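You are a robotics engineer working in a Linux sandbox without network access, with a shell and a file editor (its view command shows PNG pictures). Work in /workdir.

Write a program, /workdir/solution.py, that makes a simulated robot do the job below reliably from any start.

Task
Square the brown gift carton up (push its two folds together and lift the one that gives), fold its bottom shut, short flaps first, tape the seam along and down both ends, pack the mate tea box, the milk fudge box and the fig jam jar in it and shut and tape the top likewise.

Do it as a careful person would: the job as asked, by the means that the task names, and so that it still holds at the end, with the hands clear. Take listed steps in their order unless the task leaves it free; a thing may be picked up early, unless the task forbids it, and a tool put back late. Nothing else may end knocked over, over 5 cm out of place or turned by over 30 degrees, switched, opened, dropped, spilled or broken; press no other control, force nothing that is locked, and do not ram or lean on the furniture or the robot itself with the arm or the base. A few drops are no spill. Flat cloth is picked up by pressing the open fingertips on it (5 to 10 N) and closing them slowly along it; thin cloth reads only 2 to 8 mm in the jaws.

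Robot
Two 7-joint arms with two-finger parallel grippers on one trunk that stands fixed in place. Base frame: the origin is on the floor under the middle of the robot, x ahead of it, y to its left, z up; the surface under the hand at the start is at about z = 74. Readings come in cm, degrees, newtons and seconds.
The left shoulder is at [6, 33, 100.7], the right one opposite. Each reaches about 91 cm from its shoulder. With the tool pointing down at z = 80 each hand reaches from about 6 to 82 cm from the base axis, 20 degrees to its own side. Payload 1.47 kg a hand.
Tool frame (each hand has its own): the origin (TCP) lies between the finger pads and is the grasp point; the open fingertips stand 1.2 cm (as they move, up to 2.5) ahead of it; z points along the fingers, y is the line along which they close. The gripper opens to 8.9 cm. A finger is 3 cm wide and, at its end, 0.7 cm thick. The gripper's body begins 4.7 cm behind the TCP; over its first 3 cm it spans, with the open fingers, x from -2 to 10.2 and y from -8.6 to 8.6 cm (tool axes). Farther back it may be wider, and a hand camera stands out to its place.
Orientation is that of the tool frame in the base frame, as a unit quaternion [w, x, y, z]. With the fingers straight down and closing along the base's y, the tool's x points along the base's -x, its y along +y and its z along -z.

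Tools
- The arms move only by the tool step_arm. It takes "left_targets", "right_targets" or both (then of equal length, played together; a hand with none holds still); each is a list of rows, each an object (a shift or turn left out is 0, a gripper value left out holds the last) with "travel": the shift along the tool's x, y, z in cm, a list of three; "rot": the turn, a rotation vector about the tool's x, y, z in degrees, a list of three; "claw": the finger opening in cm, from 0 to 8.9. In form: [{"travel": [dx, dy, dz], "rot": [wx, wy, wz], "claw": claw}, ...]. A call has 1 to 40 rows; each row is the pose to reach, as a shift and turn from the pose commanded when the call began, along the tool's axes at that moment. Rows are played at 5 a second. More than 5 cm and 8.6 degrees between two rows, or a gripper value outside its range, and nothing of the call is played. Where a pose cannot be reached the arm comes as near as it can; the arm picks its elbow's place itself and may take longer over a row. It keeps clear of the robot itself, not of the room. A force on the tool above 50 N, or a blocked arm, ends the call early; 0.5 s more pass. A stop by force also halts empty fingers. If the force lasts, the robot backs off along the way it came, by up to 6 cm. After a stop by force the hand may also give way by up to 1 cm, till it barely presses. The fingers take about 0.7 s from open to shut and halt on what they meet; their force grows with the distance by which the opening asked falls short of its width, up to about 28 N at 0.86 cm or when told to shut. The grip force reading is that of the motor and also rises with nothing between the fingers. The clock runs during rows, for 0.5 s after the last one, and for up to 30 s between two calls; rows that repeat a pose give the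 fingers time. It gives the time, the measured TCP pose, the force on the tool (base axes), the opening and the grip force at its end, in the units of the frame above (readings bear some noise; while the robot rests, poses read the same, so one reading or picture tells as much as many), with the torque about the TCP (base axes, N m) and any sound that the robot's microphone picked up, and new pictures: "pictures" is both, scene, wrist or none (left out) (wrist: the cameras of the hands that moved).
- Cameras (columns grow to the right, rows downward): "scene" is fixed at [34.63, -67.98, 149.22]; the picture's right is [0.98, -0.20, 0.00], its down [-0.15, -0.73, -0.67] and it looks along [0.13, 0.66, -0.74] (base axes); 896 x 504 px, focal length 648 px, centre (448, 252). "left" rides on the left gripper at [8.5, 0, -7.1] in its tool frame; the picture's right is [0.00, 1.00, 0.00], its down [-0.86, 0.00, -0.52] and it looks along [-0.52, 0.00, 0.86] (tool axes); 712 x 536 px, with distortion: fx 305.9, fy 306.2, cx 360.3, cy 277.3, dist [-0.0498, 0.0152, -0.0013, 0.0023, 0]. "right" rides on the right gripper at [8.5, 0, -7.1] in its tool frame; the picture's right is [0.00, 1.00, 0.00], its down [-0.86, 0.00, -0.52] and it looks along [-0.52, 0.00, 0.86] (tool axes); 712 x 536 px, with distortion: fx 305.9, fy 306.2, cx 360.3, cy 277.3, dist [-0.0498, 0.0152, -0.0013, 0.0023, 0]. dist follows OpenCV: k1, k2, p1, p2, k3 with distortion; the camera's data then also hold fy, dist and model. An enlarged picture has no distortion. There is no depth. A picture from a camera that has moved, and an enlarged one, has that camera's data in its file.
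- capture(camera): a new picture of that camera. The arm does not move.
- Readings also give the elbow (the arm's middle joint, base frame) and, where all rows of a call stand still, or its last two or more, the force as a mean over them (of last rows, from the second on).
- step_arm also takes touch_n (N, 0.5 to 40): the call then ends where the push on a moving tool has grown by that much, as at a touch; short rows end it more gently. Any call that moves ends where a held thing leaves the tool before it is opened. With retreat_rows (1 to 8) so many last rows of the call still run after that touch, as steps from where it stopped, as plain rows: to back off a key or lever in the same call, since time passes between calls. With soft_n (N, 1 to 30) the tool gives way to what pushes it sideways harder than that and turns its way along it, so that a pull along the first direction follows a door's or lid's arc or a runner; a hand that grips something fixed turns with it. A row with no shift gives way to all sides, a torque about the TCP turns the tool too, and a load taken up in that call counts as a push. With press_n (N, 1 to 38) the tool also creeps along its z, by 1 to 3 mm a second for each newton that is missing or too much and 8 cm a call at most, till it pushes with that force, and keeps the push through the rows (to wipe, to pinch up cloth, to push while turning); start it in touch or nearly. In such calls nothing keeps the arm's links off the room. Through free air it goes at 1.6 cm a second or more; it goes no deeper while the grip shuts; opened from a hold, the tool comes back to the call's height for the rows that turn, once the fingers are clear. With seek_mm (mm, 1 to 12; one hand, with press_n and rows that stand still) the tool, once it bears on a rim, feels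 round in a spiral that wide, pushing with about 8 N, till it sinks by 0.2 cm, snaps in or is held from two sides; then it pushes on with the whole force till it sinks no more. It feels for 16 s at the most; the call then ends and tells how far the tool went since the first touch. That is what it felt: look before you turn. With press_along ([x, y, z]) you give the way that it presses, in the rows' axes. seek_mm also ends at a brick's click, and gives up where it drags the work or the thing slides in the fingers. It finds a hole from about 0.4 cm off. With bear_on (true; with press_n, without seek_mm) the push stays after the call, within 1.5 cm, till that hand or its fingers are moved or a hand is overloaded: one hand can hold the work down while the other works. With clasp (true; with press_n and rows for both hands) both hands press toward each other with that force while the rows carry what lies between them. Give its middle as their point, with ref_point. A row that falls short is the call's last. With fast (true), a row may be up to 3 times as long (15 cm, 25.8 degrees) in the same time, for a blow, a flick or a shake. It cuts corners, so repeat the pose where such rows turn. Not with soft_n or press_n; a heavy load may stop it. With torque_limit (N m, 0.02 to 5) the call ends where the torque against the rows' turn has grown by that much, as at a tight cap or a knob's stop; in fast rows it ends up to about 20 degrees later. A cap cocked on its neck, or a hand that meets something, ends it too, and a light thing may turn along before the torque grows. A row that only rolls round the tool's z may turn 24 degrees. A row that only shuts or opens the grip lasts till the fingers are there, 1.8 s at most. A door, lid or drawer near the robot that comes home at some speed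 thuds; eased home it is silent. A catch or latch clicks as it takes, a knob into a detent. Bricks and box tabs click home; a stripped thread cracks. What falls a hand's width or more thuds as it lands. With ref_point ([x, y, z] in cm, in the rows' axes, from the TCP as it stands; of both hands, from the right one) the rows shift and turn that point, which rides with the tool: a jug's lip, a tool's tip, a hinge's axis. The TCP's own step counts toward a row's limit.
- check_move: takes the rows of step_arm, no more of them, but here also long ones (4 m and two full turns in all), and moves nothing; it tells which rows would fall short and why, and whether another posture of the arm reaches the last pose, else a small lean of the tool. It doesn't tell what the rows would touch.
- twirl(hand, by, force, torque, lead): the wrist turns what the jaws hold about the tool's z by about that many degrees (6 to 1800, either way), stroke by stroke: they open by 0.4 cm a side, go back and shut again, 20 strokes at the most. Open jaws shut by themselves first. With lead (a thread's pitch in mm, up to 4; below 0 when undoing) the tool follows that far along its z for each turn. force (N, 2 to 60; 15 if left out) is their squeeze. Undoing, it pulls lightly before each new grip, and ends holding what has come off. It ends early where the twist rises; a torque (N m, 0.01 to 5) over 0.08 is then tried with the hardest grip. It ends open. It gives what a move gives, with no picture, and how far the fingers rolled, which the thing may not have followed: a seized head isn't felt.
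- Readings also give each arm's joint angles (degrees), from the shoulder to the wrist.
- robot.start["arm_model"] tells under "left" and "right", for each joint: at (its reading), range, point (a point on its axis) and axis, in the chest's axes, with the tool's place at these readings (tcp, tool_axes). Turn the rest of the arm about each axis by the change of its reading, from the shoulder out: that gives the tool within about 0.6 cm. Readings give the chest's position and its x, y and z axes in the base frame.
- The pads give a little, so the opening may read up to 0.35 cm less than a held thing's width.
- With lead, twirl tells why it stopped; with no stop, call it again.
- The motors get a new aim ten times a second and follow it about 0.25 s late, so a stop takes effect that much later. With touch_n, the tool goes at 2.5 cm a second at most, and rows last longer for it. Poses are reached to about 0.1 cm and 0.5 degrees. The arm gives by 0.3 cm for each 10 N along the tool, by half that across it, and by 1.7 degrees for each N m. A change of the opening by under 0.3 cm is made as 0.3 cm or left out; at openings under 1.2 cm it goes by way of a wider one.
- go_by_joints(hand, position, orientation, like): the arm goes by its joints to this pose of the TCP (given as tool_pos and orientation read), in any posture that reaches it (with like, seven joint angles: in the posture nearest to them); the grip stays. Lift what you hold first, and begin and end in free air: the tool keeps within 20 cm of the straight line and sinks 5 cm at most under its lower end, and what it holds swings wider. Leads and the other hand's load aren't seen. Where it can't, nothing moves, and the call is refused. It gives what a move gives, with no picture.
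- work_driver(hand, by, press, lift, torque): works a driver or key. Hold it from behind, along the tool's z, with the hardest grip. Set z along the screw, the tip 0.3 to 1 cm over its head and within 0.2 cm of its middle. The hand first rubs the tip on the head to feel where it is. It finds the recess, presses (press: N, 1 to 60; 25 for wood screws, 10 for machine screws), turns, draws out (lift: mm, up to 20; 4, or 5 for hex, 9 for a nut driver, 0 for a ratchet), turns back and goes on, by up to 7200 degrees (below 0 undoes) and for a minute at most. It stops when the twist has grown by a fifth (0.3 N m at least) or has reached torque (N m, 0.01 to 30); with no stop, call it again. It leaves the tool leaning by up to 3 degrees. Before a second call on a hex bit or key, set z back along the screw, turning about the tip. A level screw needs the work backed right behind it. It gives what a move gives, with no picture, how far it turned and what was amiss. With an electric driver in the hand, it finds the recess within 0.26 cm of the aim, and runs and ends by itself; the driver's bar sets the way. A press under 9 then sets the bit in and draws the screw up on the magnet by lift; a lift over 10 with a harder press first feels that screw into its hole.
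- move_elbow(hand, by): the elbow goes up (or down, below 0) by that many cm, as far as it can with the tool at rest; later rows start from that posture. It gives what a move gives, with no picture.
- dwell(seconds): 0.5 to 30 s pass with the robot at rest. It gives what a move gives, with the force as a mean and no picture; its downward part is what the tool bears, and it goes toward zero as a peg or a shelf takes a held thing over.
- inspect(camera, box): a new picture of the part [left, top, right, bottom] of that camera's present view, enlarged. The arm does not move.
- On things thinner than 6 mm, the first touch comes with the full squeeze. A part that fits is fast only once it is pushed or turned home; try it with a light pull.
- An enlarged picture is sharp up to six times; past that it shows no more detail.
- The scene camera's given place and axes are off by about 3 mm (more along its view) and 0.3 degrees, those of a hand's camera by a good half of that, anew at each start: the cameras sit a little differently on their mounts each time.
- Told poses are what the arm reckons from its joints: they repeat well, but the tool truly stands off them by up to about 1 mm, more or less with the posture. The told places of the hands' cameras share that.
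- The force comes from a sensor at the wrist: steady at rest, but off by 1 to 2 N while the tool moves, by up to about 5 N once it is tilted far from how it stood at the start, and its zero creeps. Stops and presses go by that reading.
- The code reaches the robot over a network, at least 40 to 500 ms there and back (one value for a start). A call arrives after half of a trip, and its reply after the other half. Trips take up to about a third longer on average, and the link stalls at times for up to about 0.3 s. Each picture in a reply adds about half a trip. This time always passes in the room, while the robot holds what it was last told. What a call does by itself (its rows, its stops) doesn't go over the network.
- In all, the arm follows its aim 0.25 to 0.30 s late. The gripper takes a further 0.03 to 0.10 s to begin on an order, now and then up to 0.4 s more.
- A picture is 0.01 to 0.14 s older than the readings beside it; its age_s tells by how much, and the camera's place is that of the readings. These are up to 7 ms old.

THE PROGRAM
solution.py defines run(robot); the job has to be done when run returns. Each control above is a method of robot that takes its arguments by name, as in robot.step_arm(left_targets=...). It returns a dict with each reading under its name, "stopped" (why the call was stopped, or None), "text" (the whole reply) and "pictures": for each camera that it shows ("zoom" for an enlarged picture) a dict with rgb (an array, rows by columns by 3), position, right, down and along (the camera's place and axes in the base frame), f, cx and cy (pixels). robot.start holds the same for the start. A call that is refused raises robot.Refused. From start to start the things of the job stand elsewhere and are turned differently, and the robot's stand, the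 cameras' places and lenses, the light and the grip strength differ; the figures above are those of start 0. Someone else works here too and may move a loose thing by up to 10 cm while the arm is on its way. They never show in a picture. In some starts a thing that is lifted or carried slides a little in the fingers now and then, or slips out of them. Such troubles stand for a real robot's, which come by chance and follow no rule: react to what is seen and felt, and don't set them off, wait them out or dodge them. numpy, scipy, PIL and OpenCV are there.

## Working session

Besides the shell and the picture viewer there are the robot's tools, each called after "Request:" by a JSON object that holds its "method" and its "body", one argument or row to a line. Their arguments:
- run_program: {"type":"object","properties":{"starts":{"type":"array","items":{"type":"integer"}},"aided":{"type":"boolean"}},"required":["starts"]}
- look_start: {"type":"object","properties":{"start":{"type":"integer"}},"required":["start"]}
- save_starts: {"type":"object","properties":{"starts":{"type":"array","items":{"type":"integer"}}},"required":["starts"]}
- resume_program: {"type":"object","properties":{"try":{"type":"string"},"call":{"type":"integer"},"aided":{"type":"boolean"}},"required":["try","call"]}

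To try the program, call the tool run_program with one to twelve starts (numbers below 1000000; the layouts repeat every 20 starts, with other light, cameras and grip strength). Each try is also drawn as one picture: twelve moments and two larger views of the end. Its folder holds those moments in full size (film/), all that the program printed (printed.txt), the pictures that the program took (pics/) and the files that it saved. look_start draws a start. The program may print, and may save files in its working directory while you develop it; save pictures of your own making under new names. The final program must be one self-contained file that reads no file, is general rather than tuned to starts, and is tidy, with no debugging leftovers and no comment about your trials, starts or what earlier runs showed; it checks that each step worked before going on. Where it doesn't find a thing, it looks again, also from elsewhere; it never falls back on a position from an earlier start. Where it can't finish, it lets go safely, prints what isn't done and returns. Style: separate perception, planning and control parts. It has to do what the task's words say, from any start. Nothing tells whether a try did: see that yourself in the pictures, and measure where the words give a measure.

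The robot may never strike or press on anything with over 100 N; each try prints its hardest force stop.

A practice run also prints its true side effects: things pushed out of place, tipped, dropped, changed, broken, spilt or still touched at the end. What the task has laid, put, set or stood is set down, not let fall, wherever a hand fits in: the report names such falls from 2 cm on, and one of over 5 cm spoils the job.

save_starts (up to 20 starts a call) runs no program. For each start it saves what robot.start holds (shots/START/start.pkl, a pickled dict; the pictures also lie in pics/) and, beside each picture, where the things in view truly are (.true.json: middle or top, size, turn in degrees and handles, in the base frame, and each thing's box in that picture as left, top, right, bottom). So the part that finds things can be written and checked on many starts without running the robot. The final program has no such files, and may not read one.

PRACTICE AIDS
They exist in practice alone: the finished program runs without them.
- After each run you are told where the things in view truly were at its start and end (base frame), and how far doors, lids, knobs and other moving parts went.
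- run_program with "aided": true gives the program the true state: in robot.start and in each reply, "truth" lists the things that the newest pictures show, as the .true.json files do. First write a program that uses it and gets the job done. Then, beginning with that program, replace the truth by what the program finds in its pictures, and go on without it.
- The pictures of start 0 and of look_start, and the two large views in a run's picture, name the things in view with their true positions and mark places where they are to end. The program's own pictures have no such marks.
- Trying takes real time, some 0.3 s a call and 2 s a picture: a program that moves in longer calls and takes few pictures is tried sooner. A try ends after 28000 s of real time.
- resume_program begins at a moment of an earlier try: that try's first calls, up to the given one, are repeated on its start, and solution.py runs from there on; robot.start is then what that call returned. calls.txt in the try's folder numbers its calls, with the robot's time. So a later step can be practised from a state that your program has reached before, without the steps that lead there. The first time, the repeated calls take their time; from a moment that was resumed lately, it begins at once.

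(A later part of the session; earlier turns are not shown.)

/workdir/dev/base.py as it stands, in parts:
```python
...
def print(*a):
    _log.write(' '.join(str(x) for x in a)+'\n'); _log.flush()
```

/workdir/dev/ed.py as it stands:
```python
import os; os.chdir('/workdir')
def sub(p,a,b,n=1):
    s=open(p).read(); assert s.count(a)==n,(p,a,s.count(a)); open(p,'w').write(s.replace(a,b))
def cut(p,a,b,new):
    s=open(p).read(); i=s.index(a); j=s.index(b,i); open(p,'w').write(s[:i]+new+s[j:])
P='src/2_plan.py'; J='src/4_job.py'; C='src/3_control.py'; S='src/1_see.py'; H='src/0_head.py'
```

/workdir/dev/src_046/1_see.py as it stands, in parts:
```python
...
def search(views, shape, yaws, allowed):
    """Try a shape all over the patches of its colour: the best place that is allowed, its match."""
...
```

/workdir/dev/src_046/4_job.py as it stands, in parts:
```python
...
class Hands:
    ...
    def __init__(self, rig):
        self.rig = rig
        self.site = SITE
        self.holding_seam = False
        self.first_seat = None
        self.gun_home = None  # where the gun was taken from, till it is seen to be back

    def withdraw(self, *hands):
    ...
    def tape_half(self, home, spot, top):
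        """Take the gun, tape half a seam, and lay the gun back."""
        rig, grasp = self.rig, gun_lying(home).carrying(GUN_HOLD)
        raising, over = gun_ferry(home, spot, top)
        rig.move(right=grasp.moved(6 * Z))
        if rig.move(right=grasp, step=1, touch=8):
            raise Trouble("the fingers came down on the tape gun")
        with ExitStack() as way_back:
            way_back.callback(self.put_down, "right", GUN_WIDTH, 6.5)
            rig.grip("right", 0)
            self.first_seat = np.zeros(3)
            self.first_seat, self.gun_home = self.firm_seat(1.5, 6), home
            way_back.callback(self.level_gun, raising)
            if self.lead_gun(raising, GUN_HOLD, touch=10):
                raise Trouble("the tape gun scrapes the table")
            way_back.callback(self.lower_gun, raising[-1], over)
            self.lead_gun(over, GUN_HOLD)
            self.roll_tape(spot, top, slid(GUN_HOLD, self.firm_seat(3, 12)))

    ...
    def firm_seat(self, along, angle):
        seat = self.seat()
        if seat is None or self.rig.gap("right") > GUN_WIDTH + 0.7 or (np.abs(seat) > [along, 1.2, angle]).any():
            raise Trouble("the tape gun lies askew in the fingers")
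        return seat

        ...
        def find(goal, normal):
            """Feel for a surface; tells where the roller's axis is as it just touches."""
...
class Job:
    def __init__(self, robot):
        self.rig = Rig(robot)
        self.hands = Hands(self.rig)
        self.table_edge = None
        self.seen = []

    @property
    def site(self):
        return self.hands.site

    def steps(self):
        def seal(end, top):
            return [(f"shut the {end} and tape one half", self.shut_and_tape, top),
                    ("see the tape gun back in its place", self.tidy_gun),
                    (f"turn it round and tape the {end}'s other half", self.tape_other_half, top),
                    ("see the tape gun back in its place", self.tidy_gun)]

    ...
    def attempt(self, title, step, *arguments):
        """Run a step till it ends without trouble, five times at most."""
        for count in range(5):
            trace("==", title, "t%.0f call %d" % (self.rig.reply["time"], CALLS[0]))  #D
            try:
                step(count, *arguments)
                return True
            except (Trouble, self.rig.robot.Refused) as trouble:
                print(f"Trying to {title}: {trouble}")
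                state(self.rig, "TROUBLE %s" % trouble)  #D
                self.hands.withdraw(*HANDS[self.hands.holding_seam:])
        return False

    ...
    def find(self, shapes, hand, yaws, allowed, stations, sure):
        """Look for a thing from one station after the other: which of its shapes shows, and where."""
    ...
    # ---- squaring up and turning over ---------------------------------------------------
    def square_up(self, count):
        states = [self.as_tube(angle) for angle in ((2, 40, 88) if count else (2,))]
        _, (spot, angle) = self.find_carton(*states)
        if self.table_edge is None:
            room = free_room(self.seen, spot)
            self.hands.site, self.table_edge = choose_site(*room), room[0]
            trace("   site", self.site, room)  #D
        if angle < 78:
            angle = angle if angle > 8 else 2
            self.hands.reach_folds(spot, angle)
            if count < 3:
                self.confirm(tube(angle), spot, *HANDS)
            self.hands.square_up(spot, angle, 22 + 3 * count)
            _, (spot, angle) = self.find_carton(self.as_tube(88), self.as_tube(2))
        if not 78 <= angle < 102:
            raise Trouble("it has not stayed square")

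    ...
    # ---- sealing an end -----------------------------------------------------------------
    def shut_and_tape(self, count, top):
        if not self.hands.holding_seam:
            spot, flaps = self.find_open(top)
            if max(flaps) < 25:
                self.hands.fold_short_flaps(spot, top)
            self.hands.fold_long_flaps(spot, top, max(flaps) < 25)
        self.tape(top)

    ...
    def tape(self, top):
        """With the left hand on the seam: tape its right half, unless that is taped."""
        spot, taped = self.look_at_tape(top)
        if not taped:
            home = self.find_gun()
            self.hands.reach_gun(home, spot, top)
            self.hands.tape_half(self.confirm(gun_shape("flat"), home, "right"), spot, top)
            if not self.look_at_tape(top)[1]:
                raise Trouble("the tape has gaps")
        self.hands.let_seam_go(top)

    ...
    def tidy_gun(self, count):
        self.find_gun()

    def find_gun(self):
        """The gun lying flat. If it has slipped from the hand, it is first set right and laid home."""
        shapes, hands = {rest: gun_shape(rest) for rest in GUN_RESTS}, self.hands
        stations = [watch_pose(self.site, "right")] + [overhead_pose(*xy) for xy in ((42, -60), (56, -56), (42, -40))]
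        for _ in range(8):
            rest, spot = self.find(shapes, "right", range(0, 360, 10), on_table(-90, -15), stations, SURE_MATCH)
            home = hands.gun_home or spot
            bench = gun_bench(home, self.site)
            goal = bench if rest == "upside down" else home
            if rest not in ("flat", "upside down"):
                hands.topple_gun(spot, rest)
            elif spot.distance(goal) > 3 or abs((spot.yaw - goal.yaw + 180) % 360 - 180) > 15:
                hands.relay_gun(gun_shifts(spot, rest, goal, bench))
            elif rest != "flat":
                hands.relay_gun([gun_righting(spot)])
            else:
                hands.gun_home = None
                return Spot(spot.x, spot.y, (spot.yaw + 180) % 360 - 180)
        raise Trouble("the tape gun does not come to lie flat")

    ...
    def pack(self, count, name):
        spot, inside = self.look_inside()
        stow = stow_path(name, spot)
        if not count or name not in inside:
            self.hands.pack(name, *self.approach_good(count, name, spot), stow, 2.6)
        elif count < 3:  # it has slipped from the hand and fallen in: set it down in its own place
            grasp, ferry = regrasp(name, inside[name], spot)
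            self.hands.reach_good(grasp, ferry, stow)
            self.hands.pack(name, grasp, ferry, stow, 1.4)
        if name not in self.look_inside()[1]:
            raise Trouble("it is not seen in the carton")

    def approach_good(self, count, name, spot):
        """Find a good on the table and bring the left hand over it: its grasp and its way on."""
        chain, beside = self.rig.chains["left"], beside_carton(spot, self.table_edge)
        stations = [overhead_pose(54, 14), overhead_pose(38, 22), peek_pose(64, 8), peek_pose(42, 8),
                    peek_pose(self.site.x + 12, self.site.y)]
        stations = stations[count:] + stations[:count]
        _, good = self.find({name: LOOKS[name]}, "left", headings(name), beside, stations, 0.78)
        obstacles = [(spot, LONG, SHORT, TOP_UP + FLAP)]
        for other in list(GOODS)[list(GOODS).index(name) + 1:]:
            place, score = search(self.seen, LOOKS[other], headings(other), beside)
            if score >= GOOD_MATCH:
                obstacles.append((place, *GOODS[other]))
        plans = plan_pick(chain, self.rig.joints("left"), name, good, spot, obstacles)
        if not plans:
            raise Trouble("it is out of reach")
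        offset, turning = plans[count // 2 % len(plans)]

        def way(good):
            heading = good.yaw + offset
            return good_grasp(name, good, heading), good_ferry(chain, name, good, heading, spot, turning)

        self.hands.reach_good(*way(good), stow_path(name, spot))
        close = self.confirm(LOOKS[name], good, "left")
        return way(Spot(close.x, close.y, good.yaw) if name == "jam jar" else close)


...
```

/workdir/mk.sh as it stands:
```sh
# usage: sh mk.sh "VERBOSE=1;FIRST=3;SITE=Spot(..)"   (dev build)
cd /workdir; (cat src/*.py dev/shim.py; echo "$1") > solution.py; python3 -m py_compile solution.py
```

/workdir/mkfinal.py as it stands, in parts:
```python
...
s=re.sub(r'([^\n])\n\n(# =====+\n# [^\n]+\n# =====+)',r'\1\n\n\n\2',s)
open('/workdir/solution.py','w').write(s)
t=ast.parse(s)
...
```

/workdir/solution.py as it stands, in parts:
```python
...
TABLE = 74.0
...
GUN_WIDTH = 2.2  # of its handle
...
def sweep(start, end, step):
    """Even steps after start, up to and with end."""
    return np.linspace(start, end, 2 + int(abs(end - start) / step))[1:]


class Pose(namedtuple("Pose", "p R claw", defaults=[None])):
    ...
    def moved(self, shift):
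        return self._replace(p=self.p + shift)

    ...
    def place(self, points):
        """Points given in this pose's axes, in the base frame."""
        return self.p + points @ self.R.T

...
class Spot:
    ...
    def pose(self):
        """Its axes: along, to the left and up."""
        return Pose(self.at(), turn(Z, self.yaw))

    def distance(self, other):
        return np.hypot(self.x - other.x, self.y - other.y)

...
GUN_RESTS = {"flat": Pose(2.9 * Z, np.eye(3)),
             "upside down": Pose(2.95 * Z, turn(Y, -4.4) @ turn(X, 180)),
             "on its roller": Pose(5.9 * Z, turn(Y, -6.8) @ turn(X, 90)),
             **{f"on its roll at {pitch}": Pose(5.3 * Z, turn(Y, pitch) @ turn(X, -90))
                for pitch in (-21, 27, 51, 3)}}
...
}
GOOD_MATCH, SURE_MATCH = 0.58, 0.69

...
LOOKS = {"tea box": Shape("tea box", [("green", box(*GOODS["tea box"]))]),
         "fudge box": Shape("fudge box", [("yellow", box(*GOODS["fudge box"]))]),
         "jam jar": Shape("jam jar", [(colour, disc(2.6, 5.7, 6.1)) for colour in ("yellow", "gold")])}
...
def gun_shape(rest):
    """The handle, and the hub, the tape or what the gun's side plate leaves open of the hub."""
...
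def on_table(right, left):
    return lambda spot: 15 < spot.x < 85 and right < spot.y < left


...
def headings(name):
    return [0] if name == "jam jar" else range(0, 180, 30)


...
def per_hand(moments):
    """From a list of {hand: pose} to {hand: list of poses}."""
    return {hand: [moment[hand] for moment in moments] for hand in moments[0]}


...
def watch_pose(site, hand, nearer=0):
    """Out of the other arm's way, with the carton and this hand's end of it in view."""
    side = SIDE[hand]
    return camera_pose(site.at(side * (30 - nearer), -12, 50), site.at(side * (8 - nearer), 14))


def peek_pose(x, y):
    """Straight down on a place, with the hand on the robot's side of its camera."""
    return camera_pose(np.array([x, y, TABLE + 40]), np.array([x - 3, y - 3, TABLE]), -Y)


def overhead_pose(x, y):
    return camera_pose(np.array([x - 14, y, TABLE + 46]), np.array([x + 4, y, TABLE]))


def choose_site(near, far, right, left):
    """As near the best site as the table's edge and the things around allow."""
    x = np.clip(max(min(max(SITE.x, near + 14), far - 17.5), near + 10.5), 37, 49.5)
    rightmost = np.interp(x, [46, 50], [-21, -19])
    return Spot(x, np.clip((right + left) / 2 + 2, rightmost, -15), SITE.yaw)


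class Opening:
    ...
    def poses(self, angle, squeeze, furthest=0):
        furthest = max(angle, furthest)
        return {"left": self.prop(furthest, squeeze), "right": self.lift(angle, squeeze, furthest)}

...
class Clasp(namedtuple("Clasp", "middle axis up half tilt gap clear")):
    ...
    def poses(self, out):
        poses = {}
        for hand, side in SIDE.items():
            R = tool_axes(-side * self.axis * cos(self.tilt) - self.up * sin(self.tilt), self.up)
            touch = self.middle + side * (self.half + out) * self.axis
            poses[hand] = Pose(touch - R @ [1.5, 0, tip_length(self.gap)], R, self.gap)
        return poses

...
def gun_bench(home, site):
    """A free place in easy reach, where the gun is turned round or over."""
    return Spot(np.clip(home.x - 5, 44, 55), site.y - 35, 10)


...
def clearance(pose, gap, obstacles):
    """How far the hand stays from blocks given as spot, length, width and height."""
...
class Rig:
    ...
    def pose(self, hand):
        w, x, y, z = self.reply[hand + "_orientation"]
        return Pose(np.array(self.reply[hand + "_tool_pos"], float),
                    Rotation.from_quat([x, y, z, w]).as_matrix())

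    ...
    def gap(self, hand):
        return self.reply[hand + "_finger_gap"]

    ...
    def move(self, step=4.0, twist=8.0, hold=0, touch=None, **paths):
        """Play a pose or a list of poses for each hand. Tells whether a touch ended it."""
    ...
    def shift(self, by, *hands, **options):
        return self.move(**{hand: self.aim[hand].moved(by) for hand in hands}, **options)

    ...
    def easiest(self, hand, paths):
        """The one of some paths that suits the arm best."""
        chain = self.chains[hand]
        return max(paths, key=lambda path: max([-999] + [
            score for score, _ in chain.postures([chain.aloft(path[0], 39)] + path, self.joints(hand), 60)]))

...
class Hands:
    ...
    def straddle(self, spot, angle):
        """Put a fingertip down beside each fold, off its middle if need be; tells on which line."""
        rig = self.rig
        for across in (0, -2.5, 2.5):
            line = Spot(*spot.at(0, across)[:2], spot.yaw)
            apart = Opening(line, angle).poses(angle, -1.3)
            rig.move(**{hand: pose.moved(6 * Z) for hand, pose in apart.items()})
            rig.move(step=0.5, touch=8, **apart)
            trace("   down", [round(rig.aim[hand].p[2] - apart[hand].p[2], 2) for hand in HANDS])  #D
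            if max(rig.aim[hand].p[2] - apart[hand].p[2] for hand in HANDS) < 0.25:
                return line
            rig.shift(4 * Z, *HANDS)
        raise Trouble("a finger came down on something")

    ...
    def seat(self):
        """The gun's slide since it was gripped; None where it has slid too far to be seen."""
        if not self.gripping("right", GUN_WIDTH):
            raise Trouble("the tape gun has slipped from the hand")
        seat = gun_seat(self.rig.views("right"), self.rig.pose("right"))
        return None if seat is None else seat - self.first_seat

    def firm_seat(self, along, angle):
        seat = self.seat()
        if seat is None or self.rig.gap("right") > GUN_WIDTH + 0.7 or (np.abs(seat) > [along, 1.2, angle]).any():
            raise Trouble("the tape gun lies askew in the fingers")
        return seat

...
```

View /workdir/v/a.png

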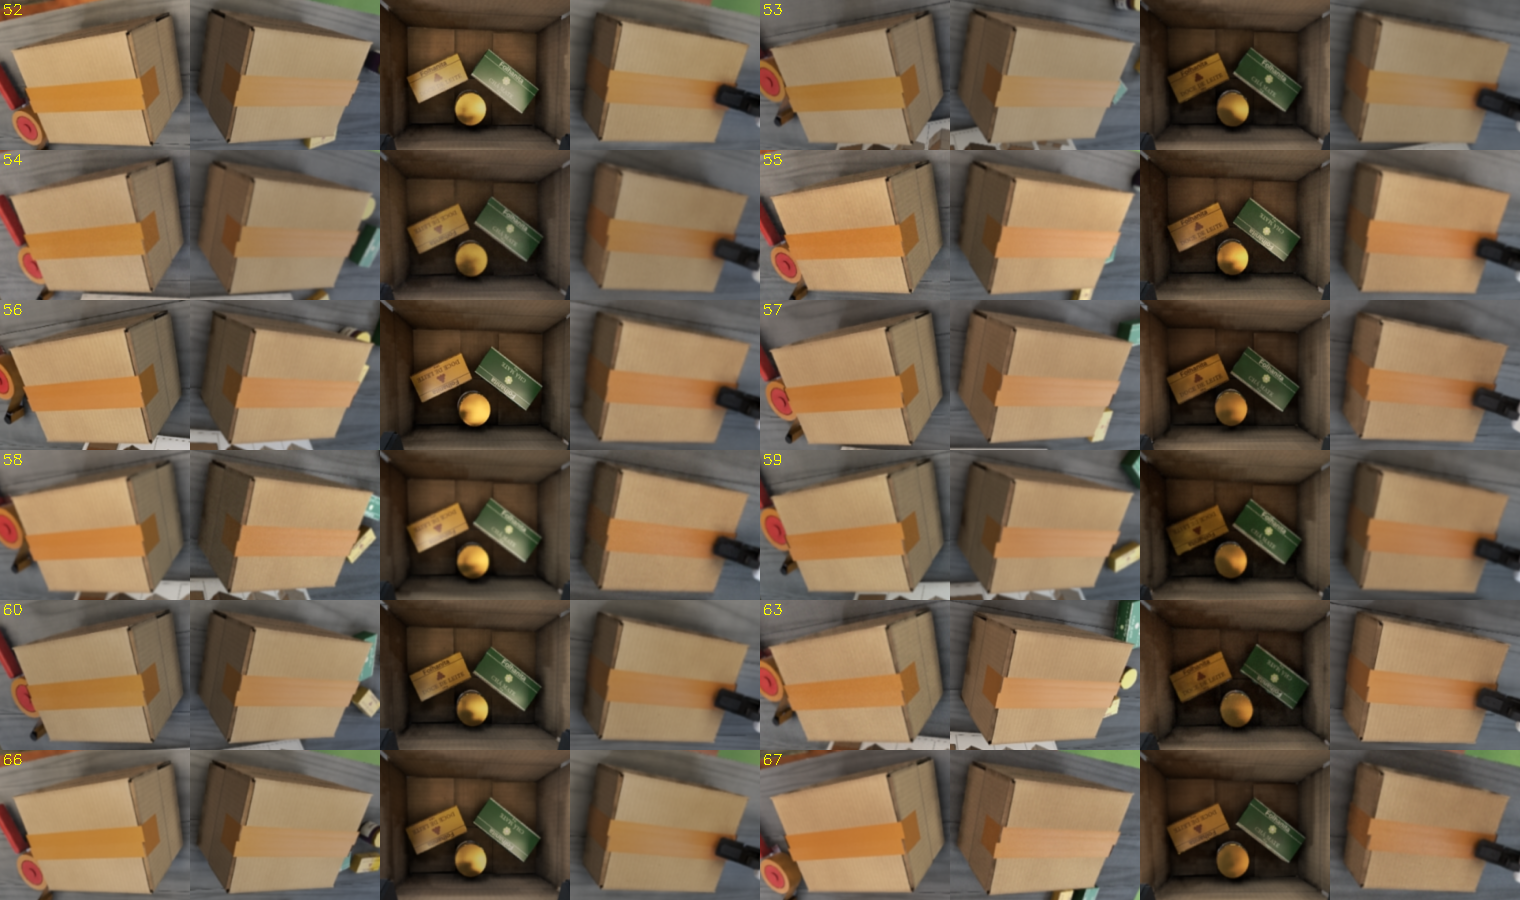

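```bash
cd /workdir && cat > dev/t.py <<'EOF'
import glob,re,numpy as np
for d in sorted(glob.glob('/workdir/runs/04[56]_start*')):
    t=open(d+'/log.txt').read()
    c=np.array([list(map(float,m)) for m in re.findall(r'close tape gun \(([-\d.]+) ([-\d.]+) ([-\d.]+)',t)])
    f=np.array([list(map(float,m)) for m in re.findall(r'tape gun flat \(([-\d.]+) ([-\d.]+) ([-\d.]+)\)\s+\[0\.[789]',t)])
    print(d[-2:],'slips',t.count('slipped')+t.count('left the tool'),'close',np.hypot(*(c-c[0]).T[:2]).round(1),'last %.1f %.0f'%(np.hypot(*(f[-1]-f[0])[:2]),(f[-1,2]-f[0,2]+180)%360-180),'watch-close %.1f'%np.hypot(*(f[0]-c[0])[:2]))
EOF
python3 dev/t.py; grep -v "carton (\|set down\|tape \[\|squeezed" runs/046_start63/log.txt | sed -n '/other half/,/lay it/p' | cut -c1-150 | head -70
```

```text
40 slips 0 close [0.  0.4 0.5 0.6] last 0.7 2 watch-close 0.3
41 slips 0 close [0.  0.3 0.3 0.4] last 0.3 0 watch-close 0.8
42 slips 2 close [0.  0.2 0.4 0.4 0.5] last 0.8 4 watch-close 0.4
43 slips 0 close [0.  0.1 0.3 0.3] last 0.5 3 watch-close 0.4
44 slips 0 close [0.  0.  0.2 0.3] last 0.6 2 watch-close 0.3
45 slips 2 close [0.  0.5 0.6 0.8 1. ] last 1.2 2 watch-close 0.1
46 slips 0 close [0.  0.2 0.5 0.8] last 1.1 1 watch-close 0.6
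47 slips 0 close [0.  0.2] last 0.5 -1 watch-close 0.3
48 slips 0 close [0.  0.2 0.6 0.6] last 0.8 1 watch-close 0.4
49 slips 0 close [0.  0.3 0.4 0.6] last 1.0 2 watch-close 0.5
50 slips 0 close [0.  0.2 0.4 0.3] last 0.3 3 watch-close 0.5
51 slips 0 close [0.  0.  0.2 0.2] last 0.3 1 watch-close 0.2
52 slips 0 close [0.  0.2 0.4 0.4] last 0.4 2 watch-close 0.7
53 slips 2 close [0.  0.3 0.3 0.4] last 0.4 3 watch-close 0.1
54 slips 0 close [0.  0.3 0.5 0.3] last 0.5 1 watch-close 0.2
55 slips 0 close [0.  0.3 0.7 0.9] last 1.2 2 watch-close 0.2
56 slips 2 close [0.  0.1 0.5 0.9 1.1] last 1.3 4 watch-close 0.6
57 slips 2 close [0.  0.2 0.4 0.6 0.8] last 1.2 2 watch-close 0.2
58 slips 0 close [0.  0.2 0.4 0.4] last 0.5 1 watch-close 0.6
59 slips 0 close [0.  0.6 0.9 1.2] last 1.4 0 watch-close 0.1
60 slips 0 close [0.  0.1 0.3 0.3] last 0.4 0 watch-close 0.3
63 slips 1 close [0.  0.1 0.3 0.5 0.8 2.6] last 3.0 3 watch-close 0.0
66 slips 2 close [0.  0.3 0.3 0.3 0.2 1.  1. ] last 0.6 4 watch-close 0.7
67 slips 0 close [0.  0.1 0.2 0.3] last 0.1 2 watch-close 0.5
== turn it round and tape the bottom's other half t440 call 237
   #36 tape gun flat (46.43 -57.09 11.0)  [0.88] err 
   #37 close tape gun (46.48 -57.09 11.2)  [0.86] err 
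   seat [-0.2 -0.  -0.8 -0. ] 0.89
   seat [-0.8 -2.  -2.6  0. ] 0.89
   seat [-0.8 -2.  -2.5 -0. ] 0.9
   seat [-0.8 -2.1 -2.8  0.1] 0.89
   seat [-0.8 -2.1 -2.9  0. ] 0.89
   put down [ 39.19 -61.1   79.77] 2.21
TROUBLE the tape gun lies askew in the fingers t669 call 376 L F[ 1.2  1.2 10.7] g0.00 R F[0.3 0.7 1.1] g6.47 
== turn it round and tape the bottom's other half t678 call 378
   #44 tape gun flat (46.63 -56.84 10.7)  [0.88] err 
   #45 close tape gun (46.67 -56.83 11.1)  [0.86] err 
   seat [-0. -0. -1.  0.] 0.89
   seat [-0.1  0.  -0.5 -0.1] 0.89
   found [ 0.05 -9.77  1.37] [0.1 0.3 0.4]
   put down [ 45.66 -49.4  105.48] 0.0
TROUBLE the tape gun has slipped from the hand t728 call 408 L F[ 1.   1.1 10.7] g0.00 R F[0.3 0.9 0.9] g6.53 
== turn it round and tape the bottom's other half t728 call 408
   #49 tape gun upside down (42.01 -70.27 158.0)  [0.69] err 
   put down [ 31.59 -55.36  77.38] 2.21
   #50 tape gun upside down (43.96 -55.63 10.4)  [0.78] err 
   put down [ 31.58 -55.21  87.67] 2.21
   #51 tape gun on its roller (41.36 -51.57 22.5)  [0.5] err 
   #51 tape gun on its roll at 51 (40.83 -51.53 20.0)  [0.73] err 
   #52 tape gun flat (45.86 -59.99 61.3)  [0.85] err 
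   put down [ 38.7  -61.29  77.52] 2.21
   #53 tape gun flat (46.86 -56.95 11.4)  [0.88] err 
   #54 close tape gun (46.88 -56.97 11.6)  [0.86] err 
   seat [-0.  0. -1.  0.] 0.89
   seat [-0.1  0.1 -0.2 -0.1] 0.89
   found [ 0.06 -9.71  1.31] [ 0.1 -0.1  0.5]
   found [  0.   -14.11  -5.24] [ 0.  -1.  -0.1]
   pushes [6.6, 6.5, 6.3, 6.2, 3.5, 8.3, 7.9, 8.2, 8.4, 9.3, 9.0, 8.6, 8.7, 8.3, 8.2] 2.21 [ 1.3  1.3 10.7]
   seat [-0.1 -0.   0.1 -0.1] 0.89
   seat [-0.   0.1  0.7 -0.1] 0.89
   seat [-0.1  0.1  0.4 -0.1] 0.89
   put down [ 39.16 -61.51  77.53] 2.21
== see the tape gun back in its place t991 call 529
   #61 tape gun flat (47.18 -57.11 11.7)  [0.87] err 
== lay it on its side t991 call 530
== turn it round and tape the top's other half t1543 call 810
   #103 tape gun flat (48.97 -56.99 12.1)  [0.87] err 
   #104 close tape gun (49.00 -57.00 12.3)  [0.86] err 
   seat [-0.   0.  -0.6 -0. ] 0.89
   seat [ 0.  -0.  -0.1 -0.1] 0.89
   found [-0.16 -9.6   1.16] [ 0.  -0.2  0.2]
   found [ -0.16 -13.41  -5.23] [ 0.2 -0.8  0.2]
   pushes [6.2, 6.2, 6.3, 6.5, 4.1, 8.8, 8.7, 9.1, 8.9, 9.1, 8.2, 10.2, 8.6, 8.9] 2.21 [ 0.6  2.3 10.5]
   seat [-0.  -0.   0.2 -0.1] 0.89
   seat [ 0.6  0.1  1.3 -0.1] 0.89
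   seat [ 0.6  0.   1.  -0. ] 0.89
   put down [ 40.81 -61.76  77.44] 2.21
== see the tape gun back in its place t1835 call 976
   #111 tape gun flat (49.38 -57.05 13.1)  [0.87] err 
```

```bash
cd /workdir && cat > dev/t.py <<'EOF'
import glob,re,numpy as np
for d in sorted(glob.glob('/workdir/runs/04[1356]_start*')):
    L=open(d+'/log.txt').read().split('\n')
    for i,a in enumerate(L):
        if a.startswith('TROUBLE') and re.search('slipped|gun is not in the hand|right hand\): the held',a):
            j=i
            while j>0 and 'close tape gun' not in L[j] and not L[j].startswith('=='): j-=1
            if 'close tape gun' not in L[j]: continue
            ev=' '.join(x.split()[0] for x in L[j+1:i] if not x.strip().startswith('put'))
            pd=[x.strip()[9:] for x in L[j:i] if 'put down' in x]
            nxt=next((re.sub(r'\s+#\d+ tape gun | err.*','',x) for x in L[i:] if re.search(r'tape gun .*\[0\.[6789]',x)),'')
            print(d[-11:],ev,pd,'->',nxt)
EOF
python3 dev/t.py 2>/dev/null
```

```text
/041_start3  [] -> flat (43.00 -58.22 38.3)  [0.87]
/041_start8 seat found [] -> on its roll at -21 (48.84 -59.58 89.5)  [0.74]
043_start33 seat seat ['[ 44.73 -38.47 111.75] 0.0'] -> flat (54.42 -53.16 96.5)  [0.86]
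043_start33 seat seat found found pushes seat ['[ 38.06 -52.51 113.63] 0.0'] -> on its roll at -21 (42.83 -52.57 86.6)  [0.78]
043_start37 seat seat found found pushes seat ['[ 39.64 -52.71 105.95] 0.0'] -> upside down (33.70 -53.90 92.2)  [0.74]
043_start38 seat ['[ 41.41 -54.19 115.05] 0.0'] -> TROUBLE the tape gun is not in the hand t380 call 220 L F[0.7 0.9 9.5] g0.00 R F[ 1.   0.8 -0.3] g6.51 RW88 BW92 LW88 lb90 rb90 fb90 bb90 lt-0 rt-0 ft-1 bt2 | [37.9, -21.5, 87.6] y-91.0 t90
043_start38 seat ['[ 36.28 -58.83  85.02] 0.0'] -> flat (43.49 -56.39 33.9)  [0.88]
043_start38 seat seat found found pushes ['[ 44.87 -19.03 104.32] 4.93'] -> upside down (52.92 -63.65 202.6)  [0.76]
043_start39 seat seat found found pushes seat ['[ 36.65 -52.01 112.69] 0.0'] -> on its roll at -21 (37.55 -52.95 50.4)  [0.72]
045_start42 seat ['[ 40.84 -57.32  84.01] 0.0'] -> flat (47.21 -55.08 30.1)  [0.87]
045_start45 seat ['[ 45.02 -52.25 118.81] 0.0'] -> flat (53.64 -55.62 134.6)  [0.82]
045_start45 seat seat found found pushes seat ['[ 52.07 -57.62 112.24] 0.0'] -> flat (64.34 -68.37 74.1)  [0.79]
046_start53 seat seat found found pushes seat ['[ 41.44 -53.2  112.35] 0.0'] -> flat (49.60 -53.34 57.3)  [0.87]
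046_start56 seat seat found ['[ 45.7  -48.84 106.9 ] 0.0'] -> flat (57.32 -55.19 108.7)  [0.84]
046_start56 seat seat found found pushes seat ['[ 42.94 -53.22 105.75] 0.0'] -> flat (51.54 -53.96 102.8)  [0.87]
046_start57 seat seat found found pushes seat seat seat ['[ 44.77 -56.51  81.53] 0.0'] -> flat (51.67 -53.74 25.1)  [0.87]
046_start57 seat seat found found pushes seat ['[ 45.51 -56.37 106.98] 0.0'] -> upside down (38.93 -60.98 76.9)  [0.68]
046_start63 seat seat found ['[ 45.66 -49.4  105.48] 0.0'] -> upside down (42.01 -70.27 158.0)  [0.69]
046_start66 seat ['[ 55.83 -55.73  84.83] 0.0'] -> flat (63.28 -53.68 46.9)  [0.87]
046_start66 seat seat seat seat seat felt ['[ 56.46 -57.75 103.3 ] 0.0'] -> on its roll at -21 (58.09 -48.88 82.4)  [0.73]
```

```bash
cd /workdir && python3 - <<'EOF'
exec(open('/workdir/dev/ed.py').read())
sub(J,'''        self.gun_home = None  # where the gun was taken from, till it is seen to be back
''','''        self.gun_taken = False  # till it is seen to be back in its place
''')
sub(J,'''self.first_seat, self.gun_home = self.firm_seat(1.5, 6), home''','''self.first_seat, self.gun_taken = self.firm_seat(1.5, 6), True''')
sub(J,'''        self.table_edge = None
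        self.seen = []
''','''        self.table_edge = None
        self.gun_home = None
        self.seen = []  # the views in which a thing was last found
        self.retries = 0  # of the present step
''')
cut(J,'    def find_gun(self):','            if rest not in ("flat"','''    def find_gun(self):
        """The gun lying flat. If it has slipped from the hand, it is first set right and laid home."""
        shapes, hands = {rest: gun_shape(rest) for rest in GUN_RESTS}, self.hands
        allowed, stations = on_table(-90, -15), gun_stations(self.site)
        for _ in range(8):
            rest, spot = self.find(shapes, "right", range(0, 360, 10), allowed, stations, SURE_MATCH)
            if not hands.gun_taken and (self.gun_home is None or spot.distance(self.gun_home) > 3.5):
                self.gun_home = spot  # as first seen, or where someone else has put it
            bench = gun_bench(self.gun_home, self.site)
            goal = bench if rest == "upside down" else self.gun_home
''')
sub(J,'spot.distance(goal) > 3 or','spot.distance(goal) > 2.8 or')
sub(J,'''                hands.gun_home = None
''','''                hands.gun_taken = False
''')
sub(J,'''        stations = [overhead_pose(54, 14), overhead_pose(38, 22), peek_pose(64, 8), peek_pose(42, 8),
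                    peek_pose(self.site.x + 12, self.site.y)]
        stations = stations[count:] + stations[:count]
        _, good = self.find({name: LOOKS[name]}, "left", headings(name), beside, stations, 0.78)
''','''        stations = good_stations(self.site, self.retries)
        _, good = self.find({name: LOOKS[name]}, "left", headings(name), beside, stations, CLEAN_MATCH)
''')
sub(P,'''def choose_site(''','''def gun_stations(site):
    """Poses of the right hand from which to look for the tape gun."""
    return [watch_pose(site, "right"), overhead_pose(42, -60), overhead_pose(56, -56), overhead_pose(42, -40)]


def good_stations(site, first):
    """Poses of the left hand from which to look for the goods, beginning with a given one."""
    stations = [overhead_pose(54, 14), overhead_pose(38, 22), peek_pose(64, 8), peek_pose(42, 8),
                peek_pose(site.x + 12, site.y)]
    return stations[first:] + stations[:first]


def choose_site(''')
sub(S,'GOOD_MATCH, SURE_MATCH = 0.58, 0.69','GOOD_MATCH, SURE_MATCH, CLEAN_MATCH = 0.58, 0.69, 0.78')
s=open(J).read()
s=s.replace('(self, count, ','(self, ').replace('(self, count)','(self)').replace('step(count, *arguments)','step(*arguments)')
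s=s.replace('        for count in range(5):\n','        for retries in range(5):\n            self.retries = retries\n').replace('self.approach_good(count, name, spot)','self.approach_good(name, spot)')
import re
s=re.sub(r'(?<![\w.])count\b','self.retries',s)
s=s.replace('''    def tidy_gun(self):
        self.find_gun()

''','').replace('self.tidy_gun','self.find_gun')
open(J,'w').write(s)
EOF
grep -n "retries" src/4_job.py; python3 mkfinal.py; awk 'length>110{print FNR": "$0}' solution.py
```

```text
437:        self.retries = 0  # of the present step
470:        for retries in range(5):
471:            self.retries = retries
552:        states = [self.as_tube(angle) for angle in ((2, 40, 88) if self.retries else (2,))]
561:            if self.retries < 3:
563:            self.hands.square_up(spot, angle, 22 + 3 * self.retries)
677:        if not self.retries or name not in inside:
679:        elif self.retries < 3:  # it has slipped from the hand and fallen in: set it down in its own place
689:        stations = good_stations(self.site, self.retries)
699:        offset, turning = plans[self.retries // 2 % len(plans)]
unused ['_', '__init__']
undefined []
1761 lines; longest 114 over 110: 7
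139:     "gold": [(24, 70, 0.55, 1, 0.65, 9), (38, 70, 0.18, 1, 1.1, 9), (0, 360, 0, 0.2, 1.65, 9)],  # with its glare
208:             self._fields[colour, blur] = cv2.GaussianBlur(layers, (0, 0), blur, borderType=cv2.BORDER_CONSTANT)
224:     return [pose.p + np.array([[x, side * (gap / 2 + y), z] for y, z in piece for x in (-1.6, 1.6)]) @ pose.R.T
1099:                         rig.move(touch=12, **{hand: rig.aim[hand].moved(Z * (TABLE + 30.5 - rig.aim[hand].p[2]))})
1107:         preview = per_hand([opening.poses(angle, -1.3)] + [opening.poses(a, 0) for a in sweep(angle, 130, 22)])
1317:         if seat is None or self.rig.gap("right") > GUN_WIDTH + 0.7 or (np.abs(seat) > [along, 1.2, angle]).any():
1362:         return self.rig.easiest("right", [path for path in paths if clearance(path[0], gap, carton) > 0] or paths)
```

```bash
cd /workdir && python3 - <<'EOF'
exec(open('/workdir/dev/ed.py').read())
sub(S,'''(38, 70, 0.18, 1, 1.1, 9), (0, 360, 0, 0.2, 1.65, 9)],  # with its glare''','''(38, 70, 0.18, 1, 1.1, 9), (0, 360, 0, 0.2, 1.65, 9)],  # and glare''')
sub(S,'''cv2.GaussianBlur(layers, (0, 0), blur, borderType=cv2.BORDER_CONSTANT)''','''cv2.GaussianBlur(layers, (0, 0), blur,
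                                                          borderType=cv2.BORDER_CONSTANT)''')
sub(S,'''[pose.p + np.array([[x, side * (gap / 2 + y), z] for y, z in piece for x in (-1.6, 1.6)]) @ pose.R.T''','''[pose.place(np.array([[x, side * (gap / 2 + y), z] for y, z in piece for x in (-1.6, 1.6)]))''')
sub(J,'''                        rig.move(touch=12, **{hand: rig.aim[hand].moved(Z * (TABLE + 30.5 - rig.aim[hand].p[2]))})''','''                        rig.shift((TABLE + 30.5 - rig.aim[hand].p[2]) * Z, hand, touch=12)''')
sub(J,'''        preview = per_hand([opening.poses(angle, -1.3)] + [opening.poses(a, 0) for a in sweep(angle, 130, 22)])
        for hand, path in preview.items():''','''        preview = [opening.poses(angle, -1.3)] + [opening.poses(a, 0) for a in sweep(angle, 130, 22)]
        for hand, path in per_hand(preview).items():''')
sub(J,'''        seat = self.seat()
        if seat is None or self.rig.gap("right") > GUN_WIDTH + 0.7 or (np.abs(seat) > [along, 1.2, angle]).any():''','''        seat, pried = self.seat(), self.rig.gap("right") > GUN_WIDTH + 0.7
        if seat is None or pried or (np.abs(seat) > [along, 1.2, angle]).any():''')
sub(J,'''        return self.rig.easiest("right", [path for path in paths if clearance(path[0], gap, carton) > 0] or paths)''','''        clear = [path for path in paths if clearance(path[0], gap, carton) > 0]
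        return self.rig.easiest("right", clear or paths)''')
EOF
python3 mkfinal.py; sh mk.sh "VERBOSE=0;LAST=2"; python3 - <<'EOF'
s=open('/workdir/solution.py').read()
s=s.replace('for across in (0, -2.5, 2.5):','for across in ((-2.5, 2.5) if spot.yaw < 88 else (2.5, -2.5)):')
open('/workdir/solution.py','w').write(s)
EOF
```

```text
unused ['_', '__init__']
undefined []
1763 lines; longest 110 over 110: 0
```

Request:
{"method": "run_program", "body": {
  "starts": [6,7,0,19],
  "aided": true
}}

```text
start 6: the program ran to its end; ended at 260 s after 120 calls; force stops 0; side effects: none; picture: runs/047_start6/film.png
truly, at the start (base frame, cm): brown gift carton middle [57.9, -9.8, 74.2], turned -97.0 degrees; mate tea box middle [60.3, 10.8, 76.0], turned -65.0 degrees; brown gift carton inside top [53.4, -9.3, 82.8], turned -97.0 degrees; milk fudge box middle [60.1, 26.9, 75.5], turned -85.0 degrees; fig jam jar middle [50.9, 21.8, 77.0], turned -102.0 degrees; brown gift carton back bottom flap middle [46.6, -25.6, 75.2], turned to 0.0 degrees (shut 90.0, open 0.0); brown gift carton front bottom flap middle [48.5, -8.7, 74.2], turned to 0.0 degrees (shut 90.0, open 0.0); brown gift carton left bottom flap middle [49.3, -5.3, 74.9], turned to 0.0 degrees (shut 90.0, open 0.0); brown gift carton right bottom flap middle [46.6, -29.1, 74.5], turned to -0.0 degrees (shut 90.0, open 0.0); brown gift carton back wall middle [55.9, -26.6, 75.2], turned to 178.0 degrees (shut 90.0, open 0.0); brown gift carton left wall middle [58.3, -6.3, 74.9], turned to 2.0 degrees (shut 90.0, open 0.0); brown gift carton right wall middle [55.5, -30.2, 74.5], turned to 2.0 degrees (shut 90.0, open 0.0)
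truly, at the end (base frame, cm): brown gift carton middle [39.4, -18.2, 87.6], turned -90.0 degrees; mate tea box middle [60.3, 10.8, 76.0], turned -65.0 degrees; brown gift carton inside top [48.1, -18.2, 92.1], turned -90.0 degrees; milk fudge box middle [60.1, 26.9, 75.5], turned -85.0 degrees; fig jam jar middle [50.9, 21.8, 77.0], turned -102.0 degrees; brown gift carton left bottom flap middle [48.2, -6.0, 96.6], turned to -0.0 degrees (shut 90.0, open 0.0); brown gift carton right bottom flap middle [48.0, -30.4, 96.6], turned to -0.0 degrees (shut 90.0, open 0.0); brown gift carton left wall middle [48.2, -6.0, 87.6], turned to 90.0 degrees (shut 90.0, open 0.0); brown gift carton right wall middle [48.0, -30.4, 87.6], turned to 90.0 degrees (shut 90.0, open 0.0); brown gift carton front bottom flap middle [39.4, -18.2, 97.0], turned to 0.0 degrees (shut 90.0, open 0.0); brown gift carton back bottom flap middle [56.8, -18.3, 97.0], turned to 0.0 degrees (shut 90.0, open 0.0); brown gift carton left top flap middle [48.2, -6.0, 78.7], turned to -0.0 degrees (shut 90.0, open 0.0); brown gift carton right top flap middle [48.0, -30.4, 78.7], turned to -0.0 degrees (shut 90.0, open 0.0); brown gift carton back wall middle [56.8, -18.3, 87.6], turned to 90.0 degrees (shut 90.0, open 0.0); red tape gun middle [57.9, -53.6, 76.9], turned 10.0 degrees
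truly, parts that move: brown gift carton back bottom flap turns from 90 (shut) to 0 (open) degrees: 0 at the start, 0 to 0 on the way, 0 at the end; brown gift carton front bottom flap turns from 90 (shut) to 0 (open) degrees: 0 at the start, 0 to 0 on the way, 0 at the end; brown gift carton left bottom flap turns from 90 (shut) to 0 (open) degrees: 0 at the start, 0 to 0 on the way, -0 at the end; brown gift carton right bottom flap turns from 90 (shut) to 0 (open) degrees: -0 at the start, -0 to -0 on the way, -0 at the end; brown gift carton back wall turns from 90 (shut) to 0 (open) degrees: 178 at the start, 48 to 178 on the way, 90 at the end; brown gift carton left wall turns from 90 (shut) to 0 (open) degrees: 2 at the start, 2 to 132 on the way, 90 at the end; brown gift carton right wall turns from 90 (shut) to 0 (open) degrees: 2 at the start, 2 to 132 on the way, 90 at the end; brown gift carton left top flap turns from 90 (shut) to 0 (open) degrees: 0 at the start, 0 to 0 on the way, -0 at the end
The job is done.

start 7: the program ran to its end; ended at 206 s after 120 calls; force stops 0; side effects: none; picture: runs/047_start7/film.png
truly, at the start (base frame, cm): brown gift carton middle [57.0, -12.6, 74.2], turned -86.0 degrees; mate tea box middle [71.8, 16.6, 76.0], turned -176.0 degrees; brown gift carton inside top [52.5, -12.8, 82.8], turned -86.0 degrees; milk fudge box middle [72.4, 8.0, 75.5], turned 5.0 degrees; fig jam jar middle [61.0, 7.3, 77.0], turned -173.0 degrees; brown gift carton left bottom flap middle [47.8, -9.6, 74.9], turned to 0.0 degrees (shut 90.0, open 0.0); brown gift carton front bottom flap middle [47.6, -13.2, 74.2], turned to 0.0 degrees (shut 90.0, open 0.0); brown gift carton left wall middle [56.8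, -9.1, 74.9], turned to 2.0 degrees (shut 90.0, open 0.0); brown gift carton back bottom flap middle [48.7, -30.1, 75.2], turned to 0.0 degrees (shut 90.0, open 0.0); brown gift carton left top flap middle [65.7, -8.5, 74.9], turned to 0.0 degrees (shut 90.0, open 0.0); brown gift carton right bottom flap middle [49.3, -33.6, 74.5], turned to -0.0 degrees (shut 90.0, open 0.0); brown gift carton back wall middle [58.1, -29.5, 75.2], turned to 178.0 degrees (shut 90.0, open 0.0); brown gift carton front top flap middle [66.4, -12.0, 74.2], turned to 0.0 degrees (shut 90.0, open 0.0)
truly, at the end (base frame, cm): brown gift carton middle [39.2, -15.0, 87.6], turned -90.0 degrees; mate tea box middle [71.8, 16.6, 76.0], turned -176.0 degrees; brown gift carton inside top [47.9, -15.1, 92.1], turned -90.0 degrees; milk fudge box middle [72.4, 8.0, 75.5], turned 5.0 degrees; fig jam jar middle [61.0, 7.3, 77.0], turned -173.0 degrees; brown gift carton right bottom flap middle [47.8, -27.3, 96.6], turned to -0.0 degrees (shut 90.0, open 0.0); brown gift carton left bottom flap middle [47.9, -2.9, 96.6], turned to 0.0 degrees (shut 90.0, open 0.0); brown gift carton right wall middle [47.8, -27.3, 87.6], turned to 89.8 degrees (shut 90.0, open 0.0); brown gift carton left wall middle [47.9, -2.9, 87.6], turned to 89.8 degrees (shut 90.0, open 0.0); brown gift carton front bottom flap middle [39.2, -15.0, 97.0], turned to 0.1 degrees (shut 90.0, open 0.0); brown gift carton back bottom flap middle [56.6, -15.2, 97.0], turned to 0.0 degrees (shut 90.0, open 0.0); brown gift carton right top flap middle [47.8, -27.3, 78.7], turned to -0.0 degrees (shut 90.0, open 0.0); brown gift carton left top flap middle [47.9, -2.9, 78.7], turned to 0.0 degrees (shut 90.0, open 0.0); brown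 gift carton back wall middle [56.6, -15.2, 87.6], turned to 90.2 degrees (shut 90.0, open 0.0)
truly, parts that move: brown gift carton left bottom flap turns from 90 (shut) to 0 (open) degrees: 0 at the start, 0 to 0 on the way, 0 at the end; brown gift carton front bottom flap turns from 90 (shut) to 0 (open) degrees: 0 at the start, 0 to 0.1 on the way, 0.1 at the end; brown gift carton left wall turns from 90 (shut) to 0 (open) degrees: 2 at the start, 2 to 132.1 on the way, 89.8 at the end; brown gift carton back bottom flap turns from 90 (shut) to 0 (open) degrees: 0 at the start, 0 to 0 on the way, 0 at the end; brown gift carton left top flap turns from 90 (shut) to 0 (open) degrees: 0 at the start, 0 to 0 on the way, 0 at the end; brown gift carton right bottom flap turns from 90 (shut) to 0 (open) degrees: -0 at the start, -0 to -0 on the way, -0 at the end; brown gift carton back wall turns from 90 (shut) to 0 (open) degrees: 178 at the start, 47.9 to 178 on the way, 90.2 at the end; brown gift carton front top flap turns from 90 (shut) to 0 (open) degrees: 0 at the start, 0 to 0.3 on the way, 0.3 at the end
The job is done.

start 0: the program ran to its end; ended at 194 s after 118 calls; force stops 0; side effects: none; picture: runs/047_start0/film.png
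truly, at the start (base frame, cm): brown gift carton middle [47.9, -6.2, 74.2], turned -110.0 degrees; mate tea box middle [42.2, 16.9, 76.0], turned -154.0 degrees; brown gift carton inside top [43.7, -4.7, 82.8], turned -110.0 degrees; milk fudge box middle [54.4, 27.5, 75.5], turned 64.0 degrees; fig jam jar middle [41.1, 29.4, 77.0], turned -80.0 degrees; brown gift carton back bottom flap middle [33.4, -19.1, 75.2], turned to 0.0 degrees (shut 90.0, open 0.0); brown gift carton back wall middle [42.2, -22.2, 75.2], turned to 178.0 degrees (shut 90.0, open 0.0); brown gift carton right bottom flap middle [32.6, -22.5, 74.5], turned to -0.0 degrees (shut 90.0, open 0.0); brown gift carton front bottom flap middle [39.1, -3.1, 74.2], turned to 0.0 degrees (shut 90.0, open 0.0); brown gift carton right wall middle [41.0, -25.6, 74.5], turned to 2.0 degrees (shut 90.0, open 0.0); brown gift carton left bottom flap middle [40.7, 0.1, 74.9], turned to 0.0 degrees (shut 90.0, open 0.0); brown gift carton left wall middle [49.1, -2.9, 74.9], turned to 2.0 degrees (shut 90.0, open 0.0); brown gift carton back top flap middle [51.0, -25.4, 75.2], turned to 0.0 degrees (shut 90.0, open 0.0); brown gift carton right top flap middle [49.5, -28.6, 74.5], turned to -0.0 degrees (shut 90.0, open 0.0); brown gift carton front top flap middle [56.8, -9.4, 74.2], turned to 0.0 degrees (shut 90.0, open 0.0); brown gift carton left top flap middle [57.6, -6.0, 74.9], turned to 0.0 degrees (shut 90.0, open 0.0)
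truly, at the end (base frame, cm): brown gift carton middle [37.4, -15.1, 87.6], turned -90.0 degrees; mate tea box middle [42.2, 16.9, 76.0], turned -154.0 degrees; brown gift carton inside top [46.0, -15.1, 92.1], turned -90.0 degrees; milk fudge box middle [54.4, 27.5, 75.5], turned 64.0 degrees; fig jam jar middle [41.1, 29.4, 77.0], turned -80.0 degrees; brown gift carton right bottom flap middle [46.0, -27.3, 96.6], turned to 0.0 degrees (shut 90.0, open 0.0); brown gift carton left bottom flap middle [46.1, -2.9, 96.6], turned to -0.0 degrees (shut 90.0, open 0.0); brown gift carton right wall middle [46.0, -27.3, 87.6], turned to 90.3 degrees (shut 90.0, open 0.0); brown gift carton left wall middle [46.1, -2.9, 87.6], turned to 90.3 degrees (shut 90.0, open 0.0); brown gift carton front bottom flap middle [37.4, -15.1, 97.0], turned to 0.0 degrees (shut 90.0, open 0.0); brown gift carton back bottom flap middle [54.7, -15.1, 97.0], turned to 0.0 degrees (shut 90.0, open 0.0); brown gift carton right top flap middle [46.0, -27.3, 78.7], turned to 0.0 degrees (shut 90.0, open 0.0); brown gift carton left top flap middle [46.1, -2.9, 78.7], turned to -0.0 degrees (shut 90.0, open 0.0); brown gift carton back wall middle [54.7, -15.1, 87.6], turned to 89.7 degrees (shut 90.0, open 0.0); red tape gun middle [47.9, -48.6, 76.9], turned 10.0 degrees
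truly, parts that move: brown gift carton back bottom flap turns from 90 (shut) to 0 (open) degrees: 0 at the start, 0 to 0 on the way, 0 at the end; brown gift carton back wall turns from 90 (shut) to 0 (open) degrees: 178 at the start, 47.6 to 178 on the way, 89.7 at the end; brown gift carton right bottom flap turns from 90 (shut) to 0 (open) degrees: -0 at the start, -0 to -0 on the way, 0 at the end; brown gift carton front bottom flap turns from 90 (shut) to 0 (open) degrees: 0 at the start, 0 to 0 on the way, 0 at the end; brown gift carton right wall turns from 90 (shut) to 0 (open) degrees: 2 at the start, 2 to 132.4 on the way, 90.3 at the end; brown gift carton left bottom flap turns from 90 (shut) to 0 (open) degrees: 0 at the start, 0 to 0 on the way, -0 at the end; brown gift carton left wall turns from 90 (shut) to 0 (open) degrees: 2 at the start, 2 to 132.4 on the way, 90.3 at the end; brown gift carton back top flap turns from 90 (shut) to 0 (open) degrees: 0 at the start, 0 to 0.4 on the way, 0.4 at the end
The job is done.

start 19: the program ran to its end; ended at 191 s after 117 calls; force stops 0; side effects: none; picture: runs/047_start19/film.png
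truly, at the start (base frame, cm): brown gift carton middle [37.7, -7.0, 74.2], turned -62.0 degrees; mate tea box middle [32.7, 18.9, 76.0], turned -116.0 degrees; brown gift carton inside top [33.7, -9.1, 82.8], turned -62.0 degrees; milk fudge box middle [55.8, 27.6, 75.5], turned 120.0 degrees; fig jam jar middle [35.0, 30.3, 77.0], turned 148.0 degrees; brown gift carton front top flap middle [46.0, -2.6, 74.2], turned to 0.0 degrees (shut 90.0, open 0.0); brown gift carton left top flap middle [44.0, 0.3, 74.9], turned to 0.0 degrees (shut 90.0, open 0.0); brown gift carton back top flap middle [53.9, -17.6, 75.2], turned to 0.0 degrees (shut 90.0, open 0.0); brown gift carton left wall middle [36.0, -3.9, 74.9], turned to 2.0 degrees (shut 90.0, open 0.0); brown gift carton back wall middle [45.6, -22.0, 75.2], turned to 178.0 degrees (shut 90.0, open 0.0); brown gift carton front bottom flap middle [29.4, -11.4, 74.2], turned to 0.0 degrees (shut 90.0, open 0.0); brown gift carton left bottom flap middle [28.1, -8.1, 74.9], turned to 0.0 degrees (shut 90.0, open 0.0); brown gift carton back bottom flap middle [37.4, -26.4, 75.2], turned to 0.0 degrees (shut 90.0, open 0.0); leaflet middle [73.2, -9.1, 87.3], turned -88.0 degrees
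truly, at the end (base frame, cm): brown gift carton middle [37.4, -14.9, 87.6], turned -90.0 degrees; mate tea box middle [32.7, 18.9, 76.0], turned -116.0 degrees; brown gift carton inside top [46.1, -15.0, 92.1], turned -90.0 degrees; milk fudge box middle [55.8, 27.6, 75.5], turned 120.0 degrees; fig jam jar middle [35.0, 30.3, 77.0], turned 148.0 degrees; brown gift carton right bottom flap middle [46.0, -27.2, 96.6], turned to -0.0 degrees (shut 90.0, open 0.0); brown gift carton left bottom flap middle [46.1, -2.9, 96.6], turned to -0.0 degrees (shut 90.0, open 0.0); brown gift carton right wall middle [46.1, -27.2, 87.6], turned to 89.3 degrees (shut 90.0, open 0.0); brown gift carton left wall middle [46.1, -2.9, 87.6], turned to 89.3 degrees (shut 90.0, open 0.0); brown gift carton front bottom flap middle [37.4, -14.9, 97.0], turned to 0.2 degrees (shut 90.0, open 0.0); brown gift carton back bottom flap middle [54.8, -15.2, 97.0], turned to -0.0 degrees (shut 90.0, open 0.0); red tape gun middle [42.9, -48.6, 76.9], turned 10.0 degrees; brown gift carton right top flap middle [46.0, -27.2, 78.7], turned to -0.0 degrees (shut 90.0, open 0.0); brown gift carton left top flap middle [46.1, -2.9, 78.7], turned to -0.0 degrees (shut 90.0, open 0.0); brown gift carton back wall middle [54.8, -15.2, 87.6], turned to 90.7 degrees (shut 90.0, open 0.0)
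truly, parts that move: brown gift carton front top flap turns from 90 (shut) to 0 (open) degrees: 0 at the start, 0 to 0.6 on the way, 0.6 at the end; brown gift carton left top flap turns from 90 (shut) to 0 (open) degrees: 0 at the start, 0 to 0 on the way, -0 at the end; brown gift carton back top flap turns from 90 (shut) to 0 (open) degrees: 0 at the start, 0 to 0 on the way, 0 at the end; brown gift carton left wall turns from 90 (shut) to 0 (open) degrees: 2 at the start, 2 to 131.9 on the way, 89.3 at the end; brown gift carton back wall turns from 90 (shut) to 0 (open) degrees: 178 at the start, 48.1 to 178 on the way, 90.7 at the end; brown gift carton front bottom flap turns from 90 (shut) to 0 (open) degrees: 0 at the start, 0 to 0.2 on the way, 0.2 at the end; brown gift carton left bottom flap turns from 90 (shut) to 0 (open) degrees: 0 at the start, 0 to 0 on the way, -0 at the end; brown gift carton back bottom flap turns from 90 (shut) to 0 (open) degrees: 0 at the start, 0 to 0 on the way, -0 at the end
The job is done.
```

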